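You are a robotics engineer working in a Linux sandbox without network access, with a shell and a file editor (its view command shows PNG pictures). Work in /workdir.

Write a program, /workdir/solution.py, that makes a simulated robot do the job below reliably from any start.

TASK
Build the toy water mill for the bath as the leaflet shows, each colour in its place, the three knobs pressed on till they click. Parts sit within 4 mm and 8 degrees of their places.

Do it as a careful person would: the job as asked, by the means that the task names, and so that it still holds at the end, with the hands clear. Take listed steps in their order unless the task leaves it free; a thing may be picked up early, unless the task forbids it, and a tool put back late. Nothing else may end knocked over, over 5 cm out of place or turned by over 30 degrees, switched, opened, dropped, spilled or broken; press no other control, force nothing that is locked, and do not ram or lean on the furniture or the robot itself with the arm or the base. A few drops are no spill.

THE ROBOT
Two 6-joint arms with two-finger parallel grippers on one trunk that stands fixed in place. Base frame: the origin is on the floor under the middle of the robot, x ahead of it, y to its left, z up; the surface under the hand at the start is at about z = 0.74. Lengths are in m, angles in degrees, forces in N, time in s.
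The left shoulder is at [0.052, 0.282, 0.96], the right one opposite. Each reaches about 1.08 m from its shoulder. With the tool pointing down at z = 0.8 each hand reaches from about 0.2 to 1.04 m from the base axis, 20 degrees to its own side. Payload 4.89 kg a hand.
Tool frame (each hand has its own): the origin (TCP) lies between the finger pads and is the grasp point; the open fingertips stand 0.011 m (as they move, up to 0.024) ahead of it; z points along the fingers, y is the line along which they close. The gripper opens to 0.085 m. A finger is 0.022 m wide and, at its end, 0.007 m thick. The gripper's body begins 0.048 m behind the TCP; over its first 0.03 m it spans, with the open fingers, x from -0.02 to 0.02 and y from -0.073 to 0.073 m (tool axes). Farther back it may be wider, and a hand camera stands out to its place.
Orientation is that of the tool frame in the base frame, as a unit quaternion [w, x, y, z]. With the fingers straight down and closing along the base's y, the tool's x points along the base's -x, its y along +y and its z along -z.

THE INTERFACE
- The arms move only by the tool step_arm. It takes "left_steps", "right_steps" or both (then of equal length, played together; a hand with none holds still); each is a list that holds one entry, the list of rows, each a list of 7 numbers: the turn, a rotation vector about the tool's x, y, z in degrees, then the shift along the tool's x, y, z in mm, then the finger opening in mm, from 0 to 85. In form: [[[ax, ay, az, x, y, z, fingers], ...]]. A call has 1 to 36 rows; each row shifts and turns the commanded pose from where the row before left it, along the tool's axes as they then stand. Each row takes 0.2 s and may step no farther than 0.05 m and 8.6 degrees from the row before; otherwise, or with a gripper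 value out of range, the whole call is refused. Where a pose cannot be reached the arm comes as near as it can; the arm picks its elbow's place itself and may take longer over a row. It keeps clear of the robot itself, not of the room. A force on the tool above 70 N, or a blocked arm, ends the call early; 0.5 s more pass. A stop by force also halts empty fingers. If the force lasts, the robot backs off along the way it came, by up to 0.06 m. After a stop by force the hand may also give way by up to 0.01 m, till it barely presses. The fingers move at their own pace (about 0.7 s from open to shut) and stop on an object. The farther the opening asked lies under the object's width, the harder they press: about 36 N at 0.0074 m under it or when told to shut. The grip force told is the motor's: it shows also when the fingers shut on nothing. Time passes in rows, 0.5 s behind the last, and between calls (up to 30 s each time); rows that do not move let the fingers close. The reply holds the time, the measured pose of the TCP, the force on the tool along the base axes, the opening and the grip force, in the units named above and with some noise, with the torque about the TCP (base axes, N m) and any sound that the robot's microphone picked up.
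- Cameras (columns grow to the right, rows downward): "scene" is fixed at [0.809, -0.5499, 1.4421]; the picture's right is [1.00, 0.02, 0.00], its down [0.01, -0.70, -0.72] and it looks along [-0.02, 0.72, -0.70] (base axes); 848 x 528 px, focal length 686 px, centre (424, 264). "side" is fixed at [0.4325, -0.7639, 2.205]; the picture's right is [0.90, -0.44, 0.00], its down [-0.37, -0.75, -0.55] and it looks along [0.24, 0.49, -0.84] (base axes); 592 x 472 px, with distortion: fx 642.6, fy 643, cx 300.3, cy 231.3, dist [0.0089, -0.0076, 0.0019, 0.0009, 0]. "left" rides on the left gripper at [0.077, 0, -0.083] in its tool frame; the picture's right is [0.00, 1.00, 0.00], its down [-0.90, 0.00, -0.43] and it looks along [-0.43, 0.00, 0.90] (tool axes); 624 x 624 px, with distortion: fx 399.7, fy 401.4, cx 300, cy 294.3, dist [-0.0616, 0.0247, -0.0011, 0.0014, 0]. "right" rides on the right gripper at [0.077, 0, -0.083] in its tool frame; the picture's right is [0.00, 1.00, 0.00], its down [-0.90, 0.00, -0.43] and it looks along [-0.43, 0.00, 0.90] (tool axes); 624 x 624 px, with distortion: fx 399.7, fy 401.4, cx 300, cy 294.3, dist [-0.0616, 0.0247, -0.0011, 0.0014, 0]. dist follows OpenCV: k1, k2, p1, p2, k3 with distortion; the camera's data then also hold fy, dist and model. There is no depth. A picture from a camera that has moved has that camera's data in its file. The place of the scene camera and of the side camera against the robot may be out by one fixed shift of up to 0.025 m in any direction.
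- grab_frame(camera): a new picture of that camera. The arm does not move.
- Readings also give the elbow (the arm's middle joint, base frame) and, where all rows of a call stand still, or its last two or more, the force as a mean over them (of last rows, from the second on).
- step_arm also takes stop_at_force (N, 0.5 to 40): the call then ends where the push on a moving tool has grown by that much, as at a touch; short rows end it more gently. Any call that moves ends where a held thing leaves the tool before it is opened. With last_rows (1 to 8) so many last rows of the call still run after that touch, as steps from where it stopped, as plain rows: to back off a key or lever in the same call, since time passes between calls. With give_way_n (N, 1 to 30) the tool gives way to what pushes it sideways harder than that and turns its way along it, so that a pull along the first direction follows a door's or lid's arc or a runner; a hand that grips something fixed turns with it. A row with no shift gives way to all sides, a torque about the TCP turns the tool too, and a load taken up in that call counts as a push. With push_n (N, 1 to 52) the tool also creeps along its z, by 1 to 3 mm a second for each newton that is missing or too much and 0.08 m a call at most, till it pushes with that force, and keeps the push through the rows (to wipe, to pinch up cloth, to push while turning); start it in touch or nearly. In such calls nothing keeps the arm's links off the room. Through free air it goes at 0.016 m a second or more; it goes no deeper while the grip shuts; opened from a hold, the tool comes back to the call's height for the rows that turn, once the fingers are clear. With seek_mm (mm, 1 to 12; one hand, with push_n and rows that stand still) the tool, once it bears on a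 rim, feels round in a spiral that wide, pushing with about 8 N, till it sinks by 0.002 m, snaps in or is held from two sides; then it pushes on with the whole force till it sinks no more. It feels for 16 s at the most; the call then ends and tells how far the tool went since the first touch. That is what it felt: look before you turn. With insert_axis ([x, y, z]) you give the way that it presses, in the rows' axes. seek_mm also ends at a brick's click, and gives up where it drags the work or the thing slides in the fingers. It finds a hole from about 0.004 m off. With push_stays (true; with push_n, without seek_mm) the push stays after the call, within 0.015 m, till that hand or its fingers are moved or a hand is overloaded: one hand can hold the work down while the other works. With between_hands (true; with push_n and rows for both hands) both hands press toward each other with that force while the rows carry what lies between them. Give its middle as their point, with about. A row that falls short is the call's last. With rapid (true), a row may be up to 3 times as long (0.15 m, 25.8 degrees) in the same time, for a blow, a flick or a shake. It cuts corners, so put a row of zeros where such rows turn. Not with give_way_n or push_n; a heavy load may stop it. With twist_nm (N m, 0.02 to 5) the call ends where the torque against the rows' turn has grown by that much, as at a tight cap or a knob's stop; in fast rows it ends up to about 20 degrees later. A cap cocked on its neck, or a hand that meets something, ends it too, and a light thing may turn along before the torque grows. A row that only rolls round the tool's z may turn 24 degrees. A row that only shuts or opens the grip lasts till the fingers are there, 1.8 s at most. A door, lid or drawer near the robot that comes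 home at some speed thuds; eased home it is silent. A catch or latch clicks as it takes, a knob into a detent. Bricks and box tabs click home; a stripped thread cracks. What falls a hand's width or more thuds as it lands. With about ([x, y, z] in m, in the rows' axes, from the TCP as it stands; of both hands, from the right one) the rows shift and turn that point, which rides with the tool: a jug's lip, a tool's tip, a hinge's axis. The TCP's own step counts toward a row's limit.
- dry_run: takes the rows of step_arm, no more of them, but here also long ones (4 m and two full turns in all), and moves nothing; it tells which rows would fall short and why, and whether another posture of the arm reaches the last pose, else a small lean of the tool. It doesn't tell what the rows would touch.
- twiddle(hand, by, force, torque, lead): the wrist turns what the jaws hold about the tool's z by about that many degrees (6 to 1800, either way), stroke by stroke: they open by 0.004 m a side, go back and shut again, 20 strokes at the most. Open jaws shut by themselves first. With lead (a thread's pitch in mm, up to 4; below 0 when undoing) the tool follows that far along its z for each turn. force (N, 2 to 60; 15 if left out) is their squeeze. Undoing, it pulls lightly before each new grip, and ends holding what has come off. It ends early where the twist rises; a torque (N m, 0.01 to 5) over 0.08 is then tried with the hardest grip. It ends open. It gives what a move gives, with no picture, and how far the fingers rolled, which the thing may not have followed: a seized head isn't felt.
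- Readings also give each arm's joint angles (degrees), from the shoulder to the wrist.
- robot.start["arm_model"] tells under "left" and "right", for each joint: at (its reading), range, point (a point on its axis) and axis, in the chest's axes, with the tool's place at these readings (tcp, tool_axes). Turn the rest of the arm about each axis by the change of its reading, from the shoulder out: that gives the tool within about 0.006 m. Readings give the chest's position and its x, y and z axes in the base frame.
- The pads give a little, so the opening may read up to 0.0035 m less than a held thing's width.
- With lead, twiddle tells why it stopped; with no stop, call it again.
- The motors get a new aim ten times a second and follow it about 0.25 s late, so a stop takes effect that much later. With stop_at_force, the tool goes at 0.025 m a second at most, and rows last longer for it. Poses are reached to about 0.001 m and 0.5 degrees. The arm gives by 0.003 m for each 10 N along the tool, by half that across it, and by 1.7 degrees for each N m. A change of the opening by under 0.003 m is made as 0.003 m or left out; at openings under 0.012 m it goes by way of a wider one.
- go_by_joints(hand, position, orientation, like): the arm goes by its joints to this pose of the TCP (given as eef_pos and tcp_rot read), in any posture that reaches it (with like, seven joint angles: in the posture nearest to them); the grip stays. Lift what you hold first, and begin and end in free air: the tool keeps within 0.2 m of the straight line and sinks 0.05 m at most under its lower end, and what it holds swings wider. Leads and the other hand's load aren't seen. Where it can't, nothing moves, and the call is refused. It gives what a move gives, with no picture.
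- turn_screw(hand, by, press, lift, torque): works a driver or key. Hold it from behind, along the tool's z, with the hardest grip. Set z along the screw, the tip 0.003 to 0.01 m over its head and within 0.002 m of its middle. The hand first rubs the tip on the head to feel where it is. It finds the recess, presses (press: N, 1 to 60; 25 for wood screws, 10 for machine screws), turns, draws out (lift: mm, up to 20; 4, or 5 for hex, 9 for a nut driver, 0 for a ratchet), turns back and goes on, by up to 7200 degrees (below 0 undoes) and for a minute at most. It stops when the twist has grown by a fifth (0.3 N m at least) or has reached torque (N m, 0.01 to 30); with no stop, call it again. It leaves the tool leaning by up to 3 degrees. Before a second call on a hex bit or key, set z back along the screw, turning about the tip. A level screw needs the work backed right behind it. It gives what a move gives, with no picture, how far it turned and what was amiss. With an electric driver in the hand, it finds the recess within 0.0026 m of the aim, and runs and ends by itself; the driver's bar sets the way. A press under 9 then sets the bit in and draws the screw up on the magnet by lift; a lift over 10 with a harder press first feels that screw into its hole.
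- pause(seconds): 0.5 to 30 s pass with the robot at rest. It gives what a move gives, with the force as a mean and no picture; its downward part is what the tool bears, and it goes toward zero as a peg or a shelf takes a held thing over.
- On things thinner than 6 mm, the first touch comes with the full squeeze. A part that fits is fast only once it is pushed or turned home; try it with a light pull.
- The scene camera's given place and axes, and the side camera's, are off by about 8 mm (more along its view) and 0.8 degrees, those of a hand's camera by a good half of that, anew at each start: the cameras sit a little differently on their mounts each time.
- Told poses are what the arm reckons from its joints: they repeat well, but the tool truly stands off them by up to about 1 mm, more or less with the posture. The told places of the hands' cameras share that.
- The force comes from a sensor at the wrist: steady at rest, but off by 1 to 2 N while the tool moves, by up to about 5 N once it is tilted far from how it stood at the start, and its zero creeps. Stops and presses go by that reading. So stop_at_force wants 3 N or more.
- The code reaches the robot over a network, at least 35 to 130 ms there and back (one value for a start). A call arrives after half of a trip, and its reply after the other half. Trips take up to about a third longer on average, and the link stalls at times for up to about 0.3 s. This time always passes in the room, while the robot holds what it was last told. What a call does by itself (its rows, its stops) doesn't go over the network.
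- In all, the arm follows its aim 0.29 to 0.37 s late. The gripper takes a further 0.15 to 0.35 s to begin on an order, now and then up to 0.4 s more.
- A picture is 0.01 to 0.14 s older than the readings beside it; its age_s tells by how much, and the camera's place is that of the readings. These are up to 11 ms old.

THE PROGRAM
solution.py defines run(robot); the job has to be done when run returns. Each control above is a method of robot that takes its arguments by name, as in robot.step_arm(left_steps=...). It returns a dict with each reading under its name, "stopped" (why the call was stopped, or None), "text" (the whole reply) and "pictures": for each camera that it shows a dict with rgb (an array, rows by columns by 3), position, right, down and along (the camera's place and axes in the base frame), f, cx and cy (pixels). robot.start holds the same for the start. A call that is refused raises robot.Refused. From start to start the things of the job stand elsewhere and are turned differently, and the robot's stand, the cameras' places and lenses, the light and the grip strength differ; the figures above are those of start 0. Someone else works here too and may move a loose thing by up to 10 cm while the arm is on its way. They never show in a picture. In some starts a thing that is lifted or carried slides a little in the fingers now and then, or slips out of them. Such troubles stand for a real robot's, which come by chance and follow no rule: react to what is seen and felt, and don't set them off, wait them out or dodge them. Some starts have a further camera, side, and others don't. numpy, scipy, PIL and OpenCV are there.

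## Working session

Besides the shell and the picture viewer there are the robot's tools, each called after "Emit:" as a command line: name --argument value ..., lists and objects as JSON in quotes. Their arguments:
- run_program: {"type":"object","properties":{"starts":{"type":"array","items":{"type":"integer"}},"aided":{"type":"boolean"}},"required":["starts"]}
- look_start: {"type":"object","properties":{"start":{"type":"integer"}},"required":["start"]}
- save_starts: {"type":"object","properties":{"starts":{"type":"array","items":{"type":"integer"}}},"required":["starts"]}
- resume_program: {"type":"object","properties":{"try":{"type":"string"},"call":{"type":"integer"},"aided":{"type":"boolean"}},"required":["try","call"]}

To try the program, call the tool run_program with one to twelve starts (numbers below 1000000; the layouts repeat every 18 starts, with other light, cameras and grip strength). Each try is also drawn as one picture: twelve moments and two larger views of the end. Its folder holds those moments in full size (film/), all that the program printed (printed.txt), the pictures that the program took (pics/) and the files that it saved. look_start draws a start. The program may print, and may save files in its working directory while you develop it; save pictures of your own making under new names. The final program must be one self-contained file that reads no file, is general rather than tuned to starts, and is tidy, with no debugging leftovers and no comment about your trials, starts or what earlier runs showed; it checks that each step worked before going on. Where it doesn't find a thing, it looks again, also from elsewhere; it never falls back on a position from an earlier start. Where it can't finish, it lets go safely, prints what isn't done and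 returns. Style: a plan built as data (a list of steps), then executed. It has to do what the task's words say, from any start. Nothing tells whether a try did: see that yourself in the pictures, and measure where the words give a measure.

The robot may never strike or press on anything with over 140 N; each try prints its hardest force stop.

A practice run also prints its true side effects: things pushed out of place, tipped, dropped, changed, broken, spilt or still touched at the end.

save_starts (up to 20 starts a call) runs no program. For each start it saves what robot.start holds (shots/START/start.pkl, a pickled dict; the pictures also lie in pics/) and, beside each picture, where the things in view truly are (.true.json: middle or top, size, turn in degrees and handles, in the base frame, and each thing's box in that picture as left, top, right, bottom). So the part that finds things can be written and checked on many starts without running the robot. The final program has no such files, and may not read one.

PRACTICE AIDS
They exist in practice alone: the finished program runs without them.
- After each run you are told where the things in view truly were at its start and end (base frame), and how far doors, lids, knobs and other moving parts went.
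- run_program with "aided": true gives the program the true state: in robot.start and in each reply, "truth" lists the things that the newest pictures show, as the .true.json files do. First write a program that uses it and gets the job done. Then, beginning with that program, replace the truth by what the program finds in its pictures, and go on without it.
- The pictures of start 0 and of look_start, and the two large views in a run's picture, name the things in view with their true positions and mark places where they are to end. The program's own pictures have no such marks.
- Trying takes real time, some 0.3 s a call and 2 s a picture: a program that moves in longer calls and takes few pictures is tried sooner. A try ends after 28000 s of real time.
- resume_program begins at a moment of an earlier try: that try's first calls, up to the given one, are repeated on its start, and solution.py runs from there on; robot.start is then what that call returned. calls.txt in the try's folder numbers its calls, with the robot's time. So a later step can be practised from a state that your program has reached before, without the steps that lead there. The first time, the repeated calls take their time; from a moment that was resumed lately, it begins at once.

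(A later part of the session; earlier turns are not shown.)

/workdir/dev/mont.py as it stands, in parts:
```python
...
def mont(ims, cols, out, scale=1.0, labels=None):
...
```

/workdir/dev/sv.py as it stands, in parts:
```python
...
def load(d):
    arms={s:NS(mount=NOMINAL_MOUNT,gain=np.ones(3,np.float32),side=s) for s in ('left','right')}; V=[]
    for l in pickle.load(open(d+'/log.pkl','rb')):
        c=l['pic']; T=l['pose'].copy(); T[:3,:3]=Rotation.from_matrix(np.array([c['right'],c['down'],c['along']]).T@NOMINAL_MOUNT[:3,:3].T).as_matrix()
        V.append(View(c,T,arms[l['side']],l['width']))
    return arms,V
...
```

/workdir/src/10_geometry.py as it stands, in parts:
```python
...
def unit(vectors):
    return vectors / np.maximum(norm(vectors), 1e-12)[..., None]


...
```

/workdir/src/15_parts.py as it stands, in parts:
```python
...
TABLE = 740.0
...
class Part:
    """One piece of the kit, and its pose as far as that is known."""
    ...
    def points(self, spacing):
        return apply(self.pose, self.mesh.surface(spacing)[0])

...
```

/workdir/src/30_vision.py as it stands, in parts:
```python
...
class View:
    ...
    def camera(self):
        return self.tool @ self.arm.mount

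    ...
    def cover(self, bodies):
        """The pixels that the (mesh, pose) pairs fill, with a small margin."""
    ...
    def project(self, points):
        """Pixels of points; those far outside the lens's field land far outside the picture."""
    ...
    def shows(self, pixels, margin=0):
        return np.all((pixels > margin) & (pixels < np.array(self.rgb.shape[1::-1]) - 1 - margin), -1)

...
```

```bash
cd /workdir && cat src/70_job.py | head -330
```

```text
# ---------------------------------------------------------------------------------------------
# What is known of the parts.
# ---------------------------------------------------------------------------------------------

# How far a pose may be off, as three shifts and three turns: of a part that has stayed where it was, of one at its
# place in the mill, of one about to be gripped, and of one that lies steady or has slid in the fingers (tool axes).
UNMOVED, SEATED = (0.8, 0.8, 0.3, 0.1, 0.1, 0.5), (1.5, 1.5, 1.5, 0.4, 0.4, 1.5)
BETWEEN_FINGERS = (1.5, 1.5, 0.4, 0.1, 0.1, 1.5)
STEADY, SLID = (0.7, 0.3, 0.7, 0.5, 0.7, 0.5), (1.5, 0.3, 2, 0.5, 4, 0.5)


class World:
    """The parts, loose or built in, and their poses; a lost part has none."""

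    def __init__(self):
        self.leaflet, self.base = Part("leaflet"), Part("base")
        self.loose = [Part(kind) for kind in KINDS for step in PLAN if step.kind == kind]
        self.built = {"base": self.base}

    @property
    def known(self):
        return [part for part in [self.leaflet, *self.built.values(), *self.loose] if part.pose is not None]

    @property
    def lost(self):
        return [part for part in self.loose if part.pose is None]

    def terrain(self, without=None, floor=TRAVEL_FLOOR):
        return Terrain([part for part in self.known if part is not without], floor)

    def neighbours(self, part, place):
        """The loose parts that may be in a hand's way at this part or at its place, the nearest first."""
        near = KDTree(np.vstack([part.points(4), Part(part.kind, place).points(4)])[:, :2])
        gaps = {other: np.min(near.query(points[:, :2])[0] - 0.6 * (points[:, 2] - TABLE))
                for other in self.loose if other is not part and other.pose is not None for points in [other.points(4)]}
        return sorted((other for other in gaps if gaps[other] < 15), key=gaps.get)

    def follow(self, part, views):
        """Updates a part's pose from the pictures; tells whether it is still about there."""
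        fit = fit_part(part, part.settled(part.pose), views, self.known, ON_TABLE, (14, 7, 3, 2.5))
        there = confirmed(part, fit, views, self.known)
        if there:
            part.pose = fit.pose
        return there

    def find_base(self, views):
        fit = find(self.base, views, self.known)
        if fit is None:
            raise Mishap("the base isn't seen")
        self.base.pose = max(fit.pose, turned_round(self.base, fit.pose), key=partial(buoy_peg_relief, views))

    def fit_base(self, pose, views):
        """The base's fit near a pose, with all that stands on it; None unless the pictures pin it down there."""
        for _ in range(3):
            change = pose @ inverse(self.base.pose)
            others = [Part(part.kind, change @ part.pose) if part in self.built.values() else part
                      for part in self.known if part is not self.base]
            fit = fit_part(self.base, pose, views, others, ON_TABLE, (14, 7, 3, 2.5))
            if mismatch(self.base.shape, fit.pose, pose) < 2:
                return fit if fit.spread[:2].max() < 1 and confirmed(self.base, fit, views, others) else None
            pose = self.base.laid(fit.pose)
        return None

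    def base_guesses(self, views):
        """Where the base may have been moved to, going by it and by the bridges that stand on it."""
        beside = [part for part in self.known if part not in self.built.values()]
        for name in self.built.keys() & {"base", "long bridge", "short bridge"}:
            deck, (x, y, z) = self.built[name], PLACES[name]
            for pose in lying_guesses(deck, views, beside, shift(z=z)):
                pose = pose if pose[:, 0] @ self.base.pose[:, 0] > 0 else turned_round(deck, pose)
                yield pose @ shift(-x, -y, -z)

    def follow_base(self, views):
        """Updates the pose of the base and of all that stands on it, and looks for it if it has been moved."""
        base, old = self.base, self.base.laid(self.base.pose)
        fit = fit_part(base, old, views, self.known, UNMOVED, (6, 3, 2.5))
        if fit.support < 0.7:
            fits = filter(None, (self.fit_base(pose, views) for pose in [old, *self.base_guesses(views)]))
            elsewhere = max(fits, key=lambda fit: fit.count, default=None)
            if elsewhere and elsewhere.count > 1.3 * fit.count and elsewhere.support > 1.2 * fit.support:
                fit = elsewhere
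            elif not self.mill_shows(views):
                raise Mishap("the mill isn't where it was")
        change = fit.pose @ inverse(base.pose)
        for part in self.built.values():
            part.pose = change @ part.pose

    def mill_shows(self, views):
        """Whether the pictures show as much of the mill's outlines as they should."""
        fits = [fit_part(part, part.pose, views, self.known, UNMOVED, (4, 2.5)) for part in self.built.values()]
        return sum(fit.count for fit in fits) + 6 > 0.35 * sum(fit.expected for fit in fits)

    def search(self, part, views, fallen):
        """Looks for a part in the pictures; tells whether it was found."""
        hints = [self.place_of(step) for step in PLAN if step.kind == part.kind and self.is_open(step)]
        if part.pose is not None:
            hints, part.pose = [part.pose], None
        fit = find(part, views, self.known, fallen, hints)
        part.pose = fit and fit.pose
        return fit is not None

    def is_open(self, step):
        return step.name not in self.built and self.is_borne(step)

    def is_borne(self, step):
        return all(name in self.built for name in step.on)

    def place_of(self, step, views=()):
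        """Where the step's part belongs, going by the parts that take it as the pictures show them."""
        place = self.base.pose @ shift(*step.place)
        spots, offsets = [], []
        for name in step.on:
            support = self.built[name]
            nominal = self.base.pose @ shift(*PLACES[name])
            spot = apply(nominal, (0, 0, support.mesh.high[2])) if support.shape.turned else place[:3, 3]
            if views and support is not self.base:
                freedom = 1, 1, 0.2, 0.3, 0.3, 0.3
                support.pose = fit_part(support, support.pose, views, self.known, freedom, (6, 3, 2.5)).pose
            twin = min(support.pose @ support.shape.twins, key=lambda pose: norm((pose - nominal)[:3, :3].ravel()))
            spots.append(spot)
            offsets.append((apply(twin @ inverse(nominal), spot) - spot) * [1, 1, 0])
        centre, offset = np.mean(spots, 0), np.mean(offsets, 0)
        levers = (spots - centre) * [1, 1, 0]
        yaw = np.degrees(np.cross(levers, offsets)[:, 2].sum() / (np.sum(levers ** 2) + 1))
        return moved(place, np.r_[offset, yaw * Z], centre)

    def seen_in_place(self, step, views):
        """Whether the pictures show the step's part at its place."""
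        part, place = self.built[step.name], self.place_of(step)
        axis, spins = np.array(part.shape.axis), range(0, 90, 15) if part.shape.spins else [0]
        freedom = SEATED + 10 * part.shape.spins * np.r_[0, 0, 0, axis]
        fits = [fit_part(part, place @ turn(axis, spin), views, self.known, freedom, (8, 4, 2.5), place[:3, :3])
                for spin in spins]
        fit = max(fits, key=lambda fit: fit.support * fit.count)
        there = fit.support > 0.45 if fit.expected >= 15 else coverage(part, fit.pose, views, self.known) > 0.6
        there = there and Part(part.kind, fit.pose).is_at(place)
        if there:
            part.pose = fit.pose
        return there

    def build_in(self, step, part):
        self.loose.remove(part)
        self.built[step.name] = part

    def take_back(self, step):
        part = self.built.pop(step.name)
        self.loose.append(part)
        part.pose = None


# ---------------------------------------------------------------------------------------------
# The job.
# ---------------------------------------------------------------------------------------------

def stance(x, y, z, yaw=0, lean=0):
    return shift(x, y, z) @ turn(Z, yaw) @ turn(Y, -lean) @ DOWN


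# Tool poses and finger openings from which the hands' cameras see the kit, and then the table's far corners.
LOOKOUTS = {"left": [(stance(710, 170, 990), 85), (stance(810, 190, 1020, -25, 22), 45),
                     (stance(810, 390, 1020, 25, 22), 85), (stance(700, 430, 990), 45)],
            "right": [(stance(700, -130, 990), 85), (stance(810, -150, 1020, -15, 22), 45),
                      (stance(800, -30, 1020, 30, 22), 85)]}
FAR_LOOKOUTS = {"left": [(stance(720, 620, 1000), 85), (stance(830, 560, 1010, 30, 25), 45),
                         (stance(900, 380, 1000, -90, 10), 85)],
                "right": [(stance(700, -400, 1000), 85), (stance(840, -340, 1010, -20, 25), 45),
                          (stance(900, -90, 1000, 90, 10), 85)]}
PARKING = {"left": stance(520, 500, 1040), "right": stance(520, -480, 1040)}
ATTEMPTS, REGRASPS = 10, 4
# Where to aim, from a part's place, on each try to lower it home.
NUDGES = [(0, 0), (0, 0), (1.5, 0), (-1.5, 0), (0, 1.5), (0, -1.5)]
HARDEST_PRESS = 52.0


@dataclass
class Hold:
    """A part in a hand: its pose in the tool frame, where it was taken, and whether the camera shows it so."""
    arm: Arm
    part: Part
    grip: Grip
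    pose: np.ndarray
    origin: np.ndarray
    seen: bool = True

    @property
    def sag(self):
        """How much lower than thought the part may hang."""
        return 0 if self.seen else 30

    def tool_for(self, pose):
        return pose @ inverse(self.pose)


def centred(pose, grip):
    """A part's pose in the tool frame once the pads have closed on it."""
    middle, across = apply(pose, grip.middle), pose[:3, :3] @ grip.across
    square = step_between(np.eye(4), swing(across, Y))[3:]
    return moved(pose, np.r_[0, -middle[1], 0, square], middle)


class Builder:
    """Carries out the steps of the plan."""

    def __init__(self, robot):
        self.arms, self.world = [Arm(robot, side) for side in LOOKOUTS], World()
        self.troubles = Mishap, robot.Refused
        self.hold, self.calibrated, self.clicked = None, set(), set()
        self.failed_tools, self.failures = [], Counter()

    # Moving

    def held_by(self, arm):
        return self.hold if self.hold and self.hold.arm is arm else None

    def cargo(self, arm, opening):
        """Points on the hand and on what it holds, in the tool frame."""
        points, hold = hand_points(round(opening)), self.held_by(arm)
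        if not hold:
            return points
        return np.vstack([points, apply(hold.pose, hold.part.mesh.surface(6)[0]) - hold.sag * arm.aim[2, :3]])

    def terrain(self, arm):
        """What the hand has to keep clear of. It goes low only with a part, and only if all others are in sight."""
        low = self.held_by(arm) and self.world.lost == [self.hold.part]
        return self.world.terrain(floor=CARRY_FLOOR if low else TRAVEL_FLOOR)

    def go(self, arm, waypoints, **options):
        """A move that has to come to its end."""
        arrived = arm.move(waypoints, **options)
        self.check_hold(arm)
        if not arrived:
            raise Mishap(f"the {arm.side} hand was stopped on its way")

    def check_hold(self, arm):
        hold = self.held_by(arm)
        if hold and arm.width < arm.opening + 1.2:
            self.hold = None
            raise Mishap(f"the {hold.part.kind} slipped out of the fingers")

    def travel(self, arm, goal, opening=None):
        """Takes the hand through free air to as near over the goal as that allows, the other one out of its way."""
        for other in self.arms:
            if other is not arm:
                self.park(other)
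        self.fly(arm, goal, opening)

    def park(self, arm):
        if norm((arm.aim - PARKING[arm.side])[:3, 3]) > 5:
            self.fly(arm, PARKING[arm.side], None)

    def fly(self, arm, goal, opening):
        self.lift(arm)
        terrain, cargo = self.terrain(arm), self.cargo(arm, max(arm.width, opening or 0))
        way = route(arm, terrain.clear_of(goal, cargo), terrain, cargo, low=bool(self.held_by(arm)))
        self.go(arm, way, stride=32, opening=opening)
        arm.trust_readings()

    def lift(self, arm):
        rise = self.terrain(arm).travel_rise(apply(arm.aim, self.cargo(arm, arm.width)))
        if rise > 5:
            self.go(arm, [raised(arm.aim, rise * share) for share in (0.03, 0.08, 0.16, 0.3, 0.5, 0.75, 1)])

    def descend(self, arm, tool):
        """Squares the hand up over a pose and brings it straight down there, minding any touch."""
        over = raised(tool, max(arm.aim[2, 3] - tool[2, 3] - 5, 0))
        arrived = arm.move([over, tool], stop_at_force=6)
        self.check_hold(arm)
        if not arrived and arm.pose[2, 3] > tool[2, 3] + 2:
            self.failed_tools.append(tool)
            raise Mishap(f"the {arm.side} hand met something on its way down")
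        if not arrived:
            self.go(arm, [raised(tool, arm.pose[2, 3] + 0.7 - tool[2, 3])])

    def feel_down(self, arm, tool):
        """Lowers the hand slowly till it touches, or to a little under the pose; gives how far over it that is."""
        arm.move([raised(tool, -2)], stride=1.5, stop_at_force=5)
        self.check_hold(arm)
        return arm.pose[2, 3] - tool[2, 3]

    # Seeing

    def look(self, arm):
        """A picture from the hand, which also updates how a part lies in its fingers."""
        view, hold = arm.look(), self.held_by(arm)
        if hold:
            view.carried = Part(hold.part.kind, view.tool @ hold.pose)
            self.follow_held(view)
        return view

    def look_from(self, lookouts):
        """Takes pictures from the lookouts that can be reached."""
        views = []
        for arm in self.arms:
            for pose, opening in lookouts[arm.side]:
                with suppress(Mishap):
                    self.travel(arm, pose, opening)
                    views.append(self.look(arm))
        return views

    def calibrate(self, views):
        """Calibrates the cameras that still need it; tells whether both are now good."""
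        for arm in self.arms:
            own = [view for view in views if view.arm is arm]
            if own and arm not in self.calibrated:
                balance_colours(arm, own)
                if calibrate_mount(arm, own) > 0.6:
                    self.calibrated.add(arm)
        return len(self.calibrated) == len(self.arms)

    def inspect(self, point):
        """Close, slanting pictures of a point from three sides."""
        arms, views = self.arms if point[1] > -40 else self.arms[::-1], []
        for yaws in ((0,), (115, 80, 50), (-115, -80, -50)):
            for yaw, arm, lean in itertools.product(yaws, arms, (25, 12, 0)):
                pose = stance(*point, yaw, lean) @ shift(2 * (25 - lean), 0, -120)
                if arm.reaches(self.world.terrain().clear_of(pose, hand_points(85))):
                    with suppress(Mishap):
                        self.travel(arm, pose, 85)
                        views.append(self.look(arm))
                        break
        return views

    def survey(self):
        """Looks over the table with both hands, and finds anew whatever isn't where it was."""
        world, views = self.world, self.look_from(LOOKOUTS)
        if not self.calibrate(views):
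            views += self.look_from(FAR_LOOKOUTS)
        if not self.calibrate(views):
```

```bash
cd /workdir && cat src/70_job.py | tail -n +331
```

```text
            raise Mishap("a hand's camera doesn't show its fingers clearly")
        if world.leaflet.pose is None:
            world.leaflet.pose = find_leaflet(world.leaflet, views)
        first = world.base.pose is None
        if first:
            world.find_base(views)
        world.follow_base(views)
        self.verify([step for step in PLAN if step.name in world.built], views)
        for part in world.loose:
            if part.pose is not None and not world.follow(part, views):
                part.pose = None
        if first:
            for part in world.lost:
                world.search(part, views, fallen=False)
        for part in world.lost:
            self.track_down(part, views)
        if world.lost:
            views += self.look_from(FAR_LOOKOUTS) + self.inspect(world.base.middle)
        for part in world.lost:
            self.track_down(part, views)

    def verify(self, steps, views):
        """Takes back the steps whose parts aren't seen at their places, neither in these pictures nor from close by."""
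        world = self.world
        for step in steps:
            if not world.is_borne(step) or not (world.seen_in_place(step, views) or world.seen_in_place(
                    step, self.inspect(world.built[step.name].middle))):
                world.take_back(step)
                self.clicked.discard(step.name)

    def track_down(self, part, views):
        """Finds a part that may have fallen, and looks at it closely to see how it lies."""
        world = self.world
        if not world.search(part, views, fallen=True):
            return
        close = self.inspect(part.middle)
        if close and world.search(part, close, fallen=True):
            if part.shape is KNOB:
                part.pose = knob_pose(part, close, world.known)
            part.pose = part.settled(part.pose)

    def follow_held(self, view):
        """Checks how the part lies in the fingers: as it did, or slid down."""
        part, others = view.carried, self.world.known

        def refit(drop, freedom):
            return fit_part(part, raised(part.pose, -drop), [view], others, freedom, (7, 3.5, 2.5), view.tool[:3, :3])

        steady = refit(0, STEADY)
        slid = max((refit(drop, SLID) for drop in (0, 3, 6, 9, 13)), key=lambda fit: fit.count)
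        fit = slid if slid.count > 1.12 * steady.count + 3 and slid.support > steady.support + 0.05 else steady
        if fit.support > 0.38:
            part.pose, self.hold.pose = fit.pose, inverse(view.tool) @ fit.pose
        self.hold.seen = fit.support > 0.38 or coverage(part, part.pose, [view], others) > 0.8

    # Handling

    def planner(self, part):
        part.pose = part.settled(part.pose)
        return Planner(self.arms, part, self.world.terrain(part), self.failed_tools)

    def take(self, part, carry):
        """Grasps a loose part."""
        world, arm, grasp, width = self.world, carry.arm, carry.grasp, carry.grasp.grip.width
        planned = part.pose = part.pose @ carry.start_twin
        self.travel(arm, planned @ grasp.tool, width + 2 * TAKE_GAP)
        if not world.follow(part, [self.look(arm)]) or mismatch(part.shape, part.pose, planned) > 8:
            self.failed_tools.append(planned @ grasp.tool)
            part.pose = None
            raise Mishap(f"the {part.kind} isn't where it was")
        self.descend(arm, part.settled(part.pose) @ grasp.tool)
        view = self.look(arm)
        fit, part.pose = fit_part(part, part.settled(part.pose), [view], world.known, BETWEEN_FINGERS), None
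        if fit.support < 0.3 and fit.expected > 20:
            raise Mishap(f"the {part.kind} isn't between the fingers")
        arm.grip(width - 6.5)
        if abs(arm.width - width) > 3.5:
            self.failed_tools.append(arm.pose)
            arm.grip(width + 2 * TAKE_GAP)
            raise Mishap(f"the fingers missed the {part.kind}")
        self.hold = Hold(arm, part, grasp.grip, centred(inverse(view.tool) @ fit.pose, grasp.grip), fit.pose)

    def release(self):
        hold, self.hold = self.hold, None
        hold.part.pose = hold.arm.pose @ hold.pose
        hold.arm.grip(hold.grip.width + 2 * RELEASE_GAP)

    def put_down(self, pose):
        """Sets the held part on the table."""
        hold, arm = self.hold, self.hold.arm
        self.travel(arm, hold.tool_for(pose))
        self.look(arm)
        self.descend(arm, raised(hold.tool_for(pose), 9 + hold.sag))
        self.feel_down(arm, hold.tool_for(pose))
        self.release()
        self.lift(arm)

    def transfer(self, part, carry):
        """Takes a part to a stopover."""
        self.take(part, carry)
        self.put_down(carry.stop.release @ carry.end_twin)
        part.pose = carry.stop.rest

    def shove(self, part):
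        """Pushes a part along with shut fingertips, after which it has to be found anew."""
        shove = self.planner(part).best_shove()
        if shove:
            arm, end = shove.arm, shift(*shove.way) @ shove.start
            self.travel(arm, shove.start, 0)
            self.descend(arm, shove.start)
            self.failed_tools.append(shove.start)
            arm.move([end], stride=3, stop_at_force=8)
            self.go(arm, [shift(*-shove.way / 10) @ arm.aim])
            self.lift(arm)
        part.pose = None

    def make_way(self, part, place):
        """Sets aside a part that hems this one or its place in; if there is none, shoves this one."""
        for other in self.world.neighbours(part, place):
            carry = self.planner(other).aside()
            if carry:
                self.transfer(other, carry)
                return
        self.shove(part)

    def hover(self, arm, goal, opening=None):
        """Brings the hand over a pose that depends on where the mill stands, and gives its picture from there."""
        for _ in range(3):
            tool = goal()
            self.travel(arm, tool, opening)
            view = self.look(arm)
            self.world.follow_base([view])
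            if norm((goal() - tool)[:3, 3]) < 12:
                return view
        raise Mishap("the mill doesn't stay where it is")

    def insert(self, step, twin):
        """Brings the held part to its place and lowers it till it sits."""
        world, hold, arm = self.world, self.hold, self.hold.arm

        def goal(*views):
            return hold.tool_for(world.place_of(step, views) @ twin)

        overview = self.hover(arm, goal)
        tool = goal(overview)
        depth = world.terrain().overlaps(apply(world.place_of(step), hold.part.mesh.surface(2)[0]), 4)[0]
        for nudge in NUDGES:
            self.descend(arm, raised(tool, depth + 10))
            arm.trust_readings()
            views = [overview, self.look(arm)]
            world.follow_base(views[1:])
            before, tool = tool, goal(*views)
            if not hold.seen or norm((tool - before)[:2, 3]) > 10:
                raise Mishap(f"the {step.name} isn't seen over its place")
            aimed = shift(*nudge) @ tool
            self.go(arm, [raised(aimed, depth + 4)], stride=4)
            short = self.feel_down(arm, aimed)
            if short < (4.5 if step.clicks else 2.5):
                return
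            self.go(arm, [raised(arm.aim, depth + 10 - short)], stride=6)
        raise Mishap(f"the {step.name} doesn't go into its place")

    def press(self, step):
        """Presses a knob down with shut fingertips till it clicks."""
        world, knob = self.world, self.world.built[step.name]
        knob.pose = world.place_of(step)
        arm, tip = pressing_stance(self.arms, knob, world.terrain(knob))
        self.hover(arm, lambda: knob.pose @ tip, 0)
        for nudge in NUDGES[1:]:
            if self.bear_down(arm, shift(*nudge) @ knob.pose @ tip):
                self.clicked.add(step.name)
                return
        raise Mishap(f"the {step.name} didn't click")

    def bear_down(self, arm, tool):
        """Touches down at a pose, pushes harder and harder, and lets up; tells whether a click was heard."""
        clicks = arm.clicks
        self.descend(arm, raised(tool, 7))
        self.feel_down(arm, tool)
        touch = arm.aim
        for depth in range(5, 45, 5):
            if arm.clicks > clicks or arm.force[2] > HARDEST_PRESS:
                break
            arm.move([raised(touch, -depth)], stride=2.5)
        self.go(arm, [raised(touch, 8)], stride=5)
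        return arm.clicks > clicks

    def free_hand(self):
        """Sets down what the hand still holds, if it can be where it was taken, to be looked at anew."""
        hold, terrain = self.hold, self.world.terrain()
        part, spots = hold.part, free_spots(terrain, hold.part.mesh.radius, 4)
        middle = apply(hold.origin, part.mesh.middle)
        for pose in [hold.origin] + [part.laid(shift(*spot - middle) @ hold.origin) for spot in spots]:
            if self.hold and terrain.overlaps(apply(pose, part.mesh.surface(4)[0]), 0)[0] < 5:
                with suppress(Mishap):
                    self.put_down(pose)
        part.pose = None
        if self.hold:
            raise Mishap(f"there is no room to set the {part.kind} down")

    # The steps

    def choose(self, step):
        """The loose part to use for a step: the one that lies nearest to its place."""
        place = self.world.place_of(step)
        parts = [part for part in self.world.loose if part.kind == step.kind and part.pose is not None]
        if not parts:
            raise Mishap(f"no {step.kind} is found")
        return min(parts, key=lambda part: norm(part.middle - place[:3, 3]))

    def add(self, step):
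        """Takes a part to its place, by way of the table if one grasp won't do, and lets it go there."""
        world, part = self.world, self.choose(step)
        for _ in range(REGRASPS):
            place = world.place_of(step)
            if part.is_at(place):
                world.build_in(step, part)
                return
            end = Stop(place, place)
            carry = self.planner(part).first_leg(end)
            if not carry:
                self.make_way(part, place)
                raise Mishap(f"the {part.kind} couldn't be grasped as it lay")
            if carry.stop is end:
                break
            self.transfer(part, carry)
        else:
            raise Mishap(f"the {part.kind} can't be turned the right way")
        self.take(part, carry)
        clicks = carry.arm.clicks
        try:
            self.insert(step, carry.end_twin)
        except Mishap:
            if self.hold:
                self.failed_tools.append(self.hold.tool_for(place @ carry.end_twin))
            raise
        self.release()
        world.build_in(step, part)
        if carry.arm.clicks > clicks:
            self.clicked.add(step.name)
        self.check(step, carry.arm)

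    def check(self, step, arm):
        """Makes sure that a part is at its place now that the hand has left it."""
        self.lift(arm)
        views = [self.look(arm)]
        self.world.follow_base(views)
        self.verify([step], views)
        if step.name not in self.world.built:
            raise Mishap(f"the {step.name} isn't seen at its place")

    def is_done(self, step):
        return step.name in self.world.built and (not step.clicks or step.name in self.clicked)

    def perform(self, step):
        if step.name not in self.world.built:
            self.add(step)
        if not self.is_done(step):
            self.press(step)

    def next_step(self):
        """The first step that isn't done; None if there is none, or if it has failed too often."""
        step = next((step for step in PLAN if not self.is_done(step)), None)
        return step if self.failures[step] < ATTEMPTS else None

    def build(self):
        """Works through the plan. After any trouble, and at the end, it looks everything over."""
        in_doubt = True
        while self.next_step():
            try:
                if self.hold:
                    self.free_hand()
                if in_doubt:
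                    self.survey()
                in_doubt = False
                self.perform(self.next_step())
                if not self.next_step():
                    in_doubt = True
                    self.verify(PLAN, self.inspect(self.world.built["long bridge"].middle))
            except self.troubles as trouble:
                print(f"Trouble: {trouble}")
                self.failures[self.next_step()] += 1
                in_doubt = True

    def let_go(self):
        """Lowers what the hand still holds till it rests on something, and opens the fingers."""
        arm = self.hold.arm
        arm.move([raised(arm.aim, TABLE - arm.aim[2, 3])], stop_at_force=5)
        self.release()

    def finish(self):
        for action in (self.free_hand, self.let_go):
            with suppress(*self.troubles):
                if self.hold:
                    action()
        for arm in self.arms:
            with suppress(*self.troubles):
                self.park(arm)


def run(robot):
    builder = Builder(robot)
    try:
        builder.build()
    finally:
        builder.finish()
    missing = [step.name for step in PLAN if not builder.is_done(step)]
    print("Not done: " + ", ".join(missing) if missing else "The water mill is built.")
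```

```bash
cd /workdir && cat src/15_parts.py; cat dev/w0.py; cat dev/w1.py
```

```text
# ---------------------------------------------------------------------------------------------
# The kit, and the plan of its leaflet.
# ---------------------------------------------------------------------------------------------

TABLE = 740.0
PLATE_TOP, BRIDGE_THICKNESS, PILLAR_BODY, SPIGOT, SPINNER_HEIGHT = 14.0, 8.0, 74.0, 8.0, 14.0
FORK_HEIGHT, AXLE_HEIGHT = 42.0, 34.0
BUOY_PEG = (88.0, -44.0, PLATE_TOP)
LEAFLET_WIDTH = 420.0


@dataclass(frozen=True)
class Grip:
    """Where the pads take a part: their middle, the line along which they close, and the width."""
    middle: tuple
    across: tuple
    width: float


@dataclass(frozen=True, eq=False)
class Shape:
    """A part's body, the turns that leave it as it is, its grips and its main axis.

    A turned part looks the same at any angle about that axis; one that spins may stand at any angle about it.
    """
    mesh: Mesh
    twins: np.ndarray
    grips: tuple = ()
    axis: tuple = (0, 0, 1)
    turned: bool = False
    spins: bool = False

    @cached_property
    def rests(self):
        """The ways in which it can lie on a level top at z = 0, the upright one first."""
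        hull, centre, sides = self.mesh.hull, self.mesh.mass_centre, []
        for plane in sorted(np.unique(np.round(hull.equations, 5), axis=0), key=lambda plane: plane[2]):
            rest = shift(z=-plane[3]) @ swing(plane[:3], -Z)
            corners = apply(rest, hull.points[hull.vertices])
            foot, rolling = corners[corners[:, 2] < 0.05], 20 * self.turned * np.cross(Z, rest[:3, 2])
            foot = cv2.convexHull(np.float32(np.vstack([foot - rolling, foot + rolling])[:, :2]))
            *over, height = apply(rest, centre)
            steady = cv2.pointPolygonTest(foot, over, True) > 0.12 * height
            downs = self.twins[:, :3, :3] @ plane[:3]
            if steady and all((downs @ other).max() < 0.985 for other, _ in sides):
                sides.append((plane[:3], rest))
        return [shift(*-apply(rest, self.mesh.middle)[:2]) @ rest for _, rest in sides]


def turns(axis, count):
    return np.array([turn(axis, 360 * k / count) for k in range(count)])


def round_shape(pieces, grips, plain=()):
    """A turned part, gripped at these (height, width) pairs or, if it is short enough, by its ends."""
    mesh = Mesh(pieces, plain)
    grips = [Grip((0, 0, height), (0, 1, 0), width) for height, width in grips]
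    if mesh.high[2] < 60:
        grips.append(Grip(tuple(mesh.middle), (0, 0, 1), mesh.high[2]))
    return Shape(mesh, turns(Z, 24), tuple(grips), turned=True)


def peg(x, y, z):
    return apply(shift(x, y, z), lathe([(0, 0), (5.9, 0), (5.9, 15.5), (4.5, 17), (0, 17)], 14))


def fork(x, z):
    side = [(18, 0), (10.5, FORK_HEIGHT), (6.5, FORK_HEIGHT), (3.5, FORK_HEIGHT - 4), (3.5, AXLE_HEIGHT - 3)]
    cheek = side + [(-across, up) for across, up in side[::-1]]
    return [apply(shift(x, 0, z) @ turn(X, 90), prism(cheek, low, low + 6)) for low in (18, -24)]


def base():
    def rim(inset, z):
        corners = zip([(99, 29.2), (-99, 29.2), (-99, -29.2), (99, -29.2)], range(0, 360, 90))
        return level(np.vstack([circle(35.7 - inset, 7, centre, first, 90) for centre, first in corners]), z)

    rims = [rim(0, 6.8), rim(0, PLATE_TOP - 2), rim(2, PLATE_TOP)]
    plate = skin([rims[0] * Z, *rims, rims[-1] * Z])
    pegs = [peg(x, 0, PLATE_TOP) for x in (-100, 0, 100)] + [peg(*BUOY_PEG)]
    foot = box((-100, -30, 0), (100, 30, 6.8))
    return Shape(Mesh([plate, *pegs, *fork(-50, PLATE_TOP), *fork(50, PLATE_TOP)], [foot]), turns(Z, 1))


def bridge(half_length, holes, forks, middle):
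    edge = [(-half_length, -25), (half_length, -25), (half_length, 25), (-half_length, 25)]
    plate = prism(edge, 0, BRIDGE_THICKNESS, [circle(radius, 18, (x, 0)) for x, radius in holes])
    cheeks = [cheek for x in forks for cheek in fork(x, BRIDGE_THICKNESS)]
    grips = tuple(Grip((middle, 0, BRIDGE_THICKNESS / 2), (0, side, 0), 50) for side in ((1, -1) if forks else (1,)))
    twins = turns(Z, 1) if forks else with_flips(turns(Z, 2), BRIDGE_THICKNESS / 2)
    return Shape(Mesh([plate, *cheeks]), twins, grips, (1, 0, 0))


def with_flips(twins, height):
    return np.vstack([twins, twins @ shift(z=height) @ turn(X, 180) @ shift(z=-height)])


def wheel():
    paddles = [apply(spoke, box((3, -14.8, -1), (28.8, 14.8, 1))) for spoke in turns(Y, 6)]
    disc = lathe([(0, 15), (19.8, 15), (19.8, 16.5), (0, 16.5)], 24)
    axle = apply(turn(X, 90), lathe([(0, -29), (3, -29), (3, 29), (0, 29)], 10))
    mesh = Mesh(paddles + [apply(turn(X, side), disc) for side in (90, -90)], [axle])
    grips = Grip((0, 0, 0), (1, 0, 0), 57.6), Grip((0, 0, 0), (0, 1, 0), 58), Grip((0, 0, 14), (0, 1, 0), 33)
    return Shape(mesh, with_flips(turns(Y, 6), 0), grips, (0, 1, 0), spins=True)


def spinner():
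    hub = lathe([(6.5, 0), (11.2, 0), (11.2, SPINNER_HEIGHT), (6.5, SPINNER_HEIGHT), (6.5, 0)])
    blades = [apply(spoke, box((10, -1, 1.3), (25.8, 1, 12.7))) for spoke in turns(Z, 4)]
    grips = (Grip((0, 0, SPINNER_HEIGHT / 2), (0, 1, 0), 51.6),)
    return Shape(Mesh([hub, *blades]), with_flips(turns(Z, 4), SPINNER_HEIGHT / 2), grips, spins=True)


def pillar(height):
    profile = [(0, 0), (10.8, 0), (10.8, PILLAR_BODY), (5.9, PILLAR_BODY), (5.9, height - 1.5), (4.4, height)]
    return round_shape([lathe(profile + [(0, height)])], [(60, 21.6)])


def funnel(neck, radius, band, height):
    outside = [(0, 0), (11, 0), (11, SPIGOT), (neck, SPIGOT), (radius, band), (radius, height)]
    inside = [(radius - 2, height), (radius - 2, height - 6), (3, SPIGOT + 3), (0, SPIGOT + 3)]
    return round_shape([lathe(outside + inside, 32)], [((band + height) / 2, 2 * radius)])


def buoy():
    body = lathe([(0, 0), (13.9, 0), (13.9, 19.2), (9.9, 26), (0, 26)])
    lamp = lathe([(0, 36), (6.5, 36), (6.45, 42.7), (2, 47), (0, 47)])
    return round_shape([body, lamp], [(11, 27.8)], [lathe([(0, 26.01), (9.9, 26.01), (6.5, 35.99), (0, 35.99)])])


def knob():
    profile = [(0, 0), (10.8, 0), (10.8, 14.5), (9.4, 17.7), (6.2, 19.8), (2.5, 20.8), (0, 20.8)]
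    return round_shape([lathe(profile)], [(10, 21.6)])


def sieve():
    profile = [(0, 0), (25, 0), (25, 3), (7, 3), (7, 24.5), (5.5, 26), (0, 26)]
    return round_shape([lathe(profile, 32)], [(16, 14), (1.5, 50)])


def leaflet():
    board = apply(turn(X, -30), box((-LEAFLET_WIDTH / 2, 0, 0), (LEAFLET_WIDTH / 2, 3, 300)))
    return Shape(Mesh([board]), turns(Z, 1))


WHEEL, KNOB = wheel(), knob()
# Each kind's colour and shape, in the order in which they are looked for: the large ones first.
KINDS = {
    "leaflet": ("white", leaflet()),
    "base": ("blue", base()),
    "long bridge": ("yellow", bridge(120, [(-100, 6.8), (-50, 7), (0, 6.8), (50, 12.5), (100, 6.8)], [-50], -40)),
    "short bridge": ("red", bridge(70, [(-50, 6.8), (0, 12.5), (50, 6.8)], [], 0)),
    "purple pillar": ("purple", pillar(108)),
    "orange pillar": ("orange", pillar(98)),
    "green pillar": ("green", pillar(93)),
    "red wheel": ("red", WHEEL),
    "yellow wheel": ("yellow", WHEEL),
    "pink wheel": ("pink", WHEEL),
    "large funnel": ("blue", funnel(16.1, 28, 32, 44)),
    "small funnel": ("green", funnel(15.6, 20, 25, 36)),
    "buoy": ("red", buoy()),
    "spinner": ("teal", spinner()),
    "sieve": ("white", sieve()),
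    "red knob": ("red", KNOB),
    "white knob": ("white", KNOB),
}


@dataclass(frozen=True)
class Step:
    """One part to add: its place in the base's frame, and the parts that take it."""
    name: str
    kind: str
    place: tuple
    on: tuple
    clicks: bool = False


LOWER_DECK = PLATE_TOP + PILLAR_BODY + BRIDGE_THICKNESS
UPPER_DECK = LOWER_DECK + PILLAR_BODY + BRIDGE_THICKNESS
PLAN = [
    Step("red wheel", "red wheel", (-50, 0, PLATE_TOP + AXLE_HEIGHT), ("base",)),
    Step("yellow wheel", "yellow wheel", (50, 0, PLATE_TOP + AXLE_HEIGHT), ("base",)),
    Step("buoy", "buoy", BUOY_PEG, ("base",)),
    Step("left orange pillar", "orange pillar", (-100, 0, PLATE_TOP), ("base",)),
    Step("middle orange pillar", "orange pillar", (0, 0, PLATE_TOP), ("base",)),
    Step("purple pillar", "purple pillar", (100, 0, PLATE_TOP), ("base",)),
    Step("long bridge", "long bridge", (0, 0, LOWER_DECK - BRIDGE_THICKNESS),
         ("left orange pillar", "middle orange pillar", "purple pillar")),
    Step("pink wheel", "pink wheel", (-50, 0, LOWER_DECK + AXLE_HEIGHT), ("long bridge",)),
    Step("spinner", "spinner", (100, 0, LOWER_DECK), ("purple pillar",)),
    Step("small funnel", "small funnel", (50, 0, LOWER_DECK - SPIGOT), ("long bridge",)),
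    Step("red knob", "red knob", (100, 0, LOWER_DECK + SPINNER_HEIGHT), ("purple pillar",), clicks=True),
    Step("left green pillar", "green pillar", (-100, 0, LOWER_DECK), ("left orange pillar",)),
    Step("middle green pillar", "green pillar", (0, 0, LOWER_DECK), ("middle orange pillar",)),
    Step("short bridge", "short bridge", (-50, 0, UPPER_DECK - BRIDGE_THICKNESS),
         ("left green pillar", "middle green pillar")),
    Step("left white knob", "white knob", (-100, 0, UPPER_DECK), ("left green pillar",), clicks=True),
    Step("middle white knob", "white knob", (0, 0, UPPER_DECK), ("middle green pillar",), clicks=True),
    Step("large funnel", "large funnel", (-50, 0, UPPER_DECK - SPIGOT), ("short bridge",)),
    Step("sieve", "sieve", (-50, 0, UPPER_DECK + 26), ("large funnel",)),
]
PLACES = {"base": (0, 0, 0), **{step.name: step.place for step in PLAN}}


@dataclass(eq=False)
class Part:
    """One piece of the kit, and its pose as far as that is known."""
    kind: str
    pose: np.ndarray = None

    def __post_init__(self):
        self.colour, self.shape = KINDS[self.kind]
        self.mesh = self.shape.mesh

    @property
    def middle(self):
        return apply(self.pose, self.mesh.middle)

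    def points(self, spacing):
        return apply(self.pose, self.mesh.surface(spacing)[0])

    def is_at(self, place):
        """Whether it lies at the place, but for its symmetry."""
        axes = (place @ self.shape.twins)[:, :3, :3] @ self.shape.axis
        askew = angle(axes, self.pose[:3, :3] @ self.shape.axis).min()
        return norm((self.middle - apply(place, self.mesh.middle)) / (5, 5, 4)) < 1 and askew < 7

    def levelled(self, pose, rests):
        """The pose turned about the part's middle into the nearest of these rests, and its height in that rest."""
        frames = [rest @ inverse(twin) for rest in rests for twin in self.shape.twins]
        rest = max(frames, key=lambda frame: frame[2, :3] @ pose[2, :3])
        righting = step_between(np.eye(4), swing(pose[:3, :3] @ rest[2, :3], Z))
        return moved(pose, righting, apply(pose, self.mesh.middle)), rest[2, 3]

    def laid(self, pose):
        """The pose made to lie truly on the table."""
        pose, height = self.levelled(pose, self.shape.rests)
        return raised(pose, TABLE + height - pose[2, 3])

    def settled(self, pose):
        """The pose laid on the table, unless it leans on something or lies on top of it."""
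        laid = self.laid(pose)
        corners = self.mesh.corners
        return laid if np.abs(apply(laid, corners) - apply(pose, corners))[:, 2].max() < 4 else pose
from rp import *
import glob
# dataset of survey views with the world as found, one per start
seen=set(); out=[]
for d in sorted(glob.glob('../runs/01[0-6]*/states.pkl'),reverse=True):
    nm=d.split('/')[2]; n=int(nm.split('start')[1])
    if n in seen: continue
    seen.add(n); R=Run(nm).calib(); st=pickle.load(open(d,'rb')); w=world_at(R,min(st))
    V=R.V[:7]
    arms={k:NS(mount=a.mount,gain=a.gain,side=k) for k,a in R.arms.items()}
    for v in V: v.arm=arms[v.arm.side]; v.maps={}; [v.__dict__.pop(k,None) for k in ('image','hsv','tint')]
    out.append(dict(n=n,views=V,parts=[(p.kind,p.pose) for p in w.known]))
out.sort(key=lambda e:e['n'])
pickle.dump(out,open('/tmp/surveys.pkl','wb')); print([e['n'] for e in out])
from rp import *
S=pickle.load(open('/tmp/surveys.pkl','rb')); ims=[]
spots=np.mgrid[620:980:5,-400:600:5,TABLE:TABLE+1].reshape(3,-1).T
for e in S:
    parts=[Part(*p) for p in e['parts'] if p[0]!='leaflet']
    for side in ('left','right'):
        im=np.full((200,200,3),255,np.uint8)
        for v in e['views']:
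            if v.arm.side!=side: continue
            cov=v.cover(v.hand+[(p.mesh,p.pose) for p in parts]); px=v.project(spots); c,r=np.int32(px[v.shows(px,2)]).T; m=~cov[r,c]
            b=cv2.GaussianBlur(v.rgb,(0,0),1); q=np.float32(b[r[m],c[m]])/255
            def plot(q,col): im[np.clip(np.int32(170-300*(q[:,0]-q[:,2])/(q[:,0]+.01)),0,199),np.int32(q[:,0]*199)]=col
            plot(q,(0,150,200))
            for p in parts:
                if p.kind=='white knob':
                    pts=p.points(2); pts=pts[np.sum(unit(pts-p.middle)*unit(v.camera[:3,3]-pts),1)>0.6]; px=v.project(pts); c,r=np.int32(px[v.shows(px,2)]).T; m=~v.cover(v.hand)[r,c]
                    plot(np.float32(b[r[m],c[m]])/255,(255,0,0))
        cv2.line(im,(0,170),(199,170),(0,0,0)); cv2.putText(im,'%d%s'%(e['n'],side[0]),(2,195),0,.5,(0,0,0)); im[:,0]=0; ims.append(im)
mont(ims,10,'/workdir/view/a.png',0.9)
```

```bash
cd /workdir/dev && cat rp.py && cat > w2.py <<'EOF'
from rp import *
S=pickle.load(open('/tmp/surveys.pkl','rb')); D=[]
spots=np.mgrid[620:980:5,-400:600:5,TABLE:TABLE+1].reshape(3,-1).T
for e in S:
    parts=[Part(*p) for p in e['parts'] if p[0]!='leaflet']
    for side in ('left','right'):
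        T=[];K=[]
        for v in e['views']:
            if v.arm.side!=side: continue
            cov=v.cover(v.hand+[(p.mesh,p.pose) for p in parts]); px=v.project(spots); c,r=np.int32(px[v.shows(px,2)]).T; m=~cov[r,c]
            b=cv2.GaussianBlur(v.rgb,(0,0),1); T.append(np.float32(b[r[m],c[m]])/255)
            for p in parts:
                if p.kind=='white knob':
                    pts=p.points(2); pts=pts[np.sum(unit(pts-p.middle)*unit(v.camera[:3,3]-pts),1)>0.6]; px=v.project(pts); c,r=np.int32(px[v.shows(px,2)]).T; m=~v.cover(v.hand)[r,c]
                    K.append(np.float32(b[r[m],c[m]])/255)
        D.append((e['n'],side,np.vstack(T),np.vstack(K) if K else np.zeros((0,3))))
pickle.dump(D,open('/tmp/wk.pkl','wb'))
EOF
python3 w2.py; cat > w3.py <<'EOF'
from rp import *
D=pickle.load(open('/tmp/wk.pkl','rb')); ims=[]
for n,side,T,K in D:
    im=np.full((200,200,3),255,np.uint8)
    def plot(q,col):
        x=-np.log(1.02-q)+np.log(1.02)+.01
        im[np.clip(np.int32(150-130*np.log(x[:,0]/x[:,2])),0,199),np.clip(np.int32(q[:,1]*199),0,199)]=col
    plot(T,(0,150,200)); plot(K,(255,0,0))
    cv2.line(im,(0,150),(199,150),(0,0,0)); cv2.putText(im,'%d%s'%(n,side[0]),(2,195),0,.5,(0,0,0)); im[:,0]=0; ims.append(im)
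mont(ims,10,'/workdir/view/a.png',0.9)
EOF
python3 w3.py
```

```text
# replay helper: views of a logged run
from sv import *
class Run:
    def __init__(s,name):
        s.dir='/workdir/runs/'+[d for d in sorted(os.listdir('/workdir/runs')) if d.startswith(name)][0]
        s.start,s.log=pickle.load(open(s.dir+'/log.pkl','rb'))
        s.arms={k:Arm(NS(start=s.start),k) for k in ('left','right')}; s.V=[]; s.T=[]; s.at=[]
        for i,(kind,k,r) in enumerate(s.log):
            if kind=='step':
                for a in s.arms.values(): a.read(r)
            elif kind=='grab':
                c=k['camera']; a=s.arms[c]; p=dict(r['pictures'][c]); p['rgb']=cv2.imdecode(p['rgb'],1)
                a.robot=NS(grab_frame=lambda camera,p=p:{'pictures':{camera:p},'text':''}); s.V.append(a.look()); s.T.append(r['truth']); s.at.append(i+1)
    def calib(s,groups=((0,1,2,3),(4,5,6))):
        for g in groups:
            vs=[s.V[i] for i in g]; balance_colours(vs[0].arm,vs); q=calibrate_mount(vs[0].arm,vs)
        return s
    def parts(s,i):
        o=[]
        for t in s.T[i] or []:
            k=kind_of(t['name'])
            if k in KINDS:
                p=Part(k); R=turn(Z,t['yaw']); p.pose=shift(*np.array(t['centre'])*1000)@R@shift(*-p.mesh.middle); p.tilt=t['tilt']; o.append(p)
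        return o
    def img(s,i): return np.ascontiguousarray(s.V[i].rgb[...,::-1])
def draw(img,view,part,pose,others=(),col=(255,0,255),scale=1):
    pts=outline(part,pose,view,others)[0]
    for u,v in view.project(pts): cv2.circle(img,(int(((u+.5)*scale-.5)*16),int(((v+.5)*scale-.5)*16)),14,col,-1,cv2.LINE_AA,4)
    return img
def overlay(v,p,pose,others,box=None,scale=2):
    img=cv2.resize(np.uint8(np.clip(v.image[...,::-1],0,1)**0.6*255),None,fx=scale,fy=scale,interpolation=cv2.INTER_CUBIC)
    pts,out,bk=outline(p,pose,v,others); _,g,c=measure_edges(v,p.colour,2.5,pts,out,bk); px=v.project(pts)
    for (u,w),gg,cc in zip(px,g,c): cv2.circle(img,(int(((u+.5)*scale-.5)*16),int(((w+.5)*scale-.5)*16)),20,(0,255,0) if cc>.2 and abs(gg)<1.5 else (0,0,255) if cc>.2 else (255,0,255),-1,cv2.LINE_AA,4)
    if box is None:
        c=v.project(apply(pose,p.mesh.middle)).astype(int); box=(max(c[1]-150,0),max(c[0]-110,0),300,220)
    return img[box[0]*scale:(box[0]+box[2])*scale,box[1]*scale:(box[1]+box[3])*scale]
def world_at(R,call):
    s=pickle.load(open(R.dir+'/states.pkl','rb'))[call]
    w=World(); w.leaflet.pose=s['leaflet'];w.loose=[Part(*e) for e in s['loose']]; w.built={n:Part(*e) for n,e in s['built'].items()}; w.base=w.built['base']; return w
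```

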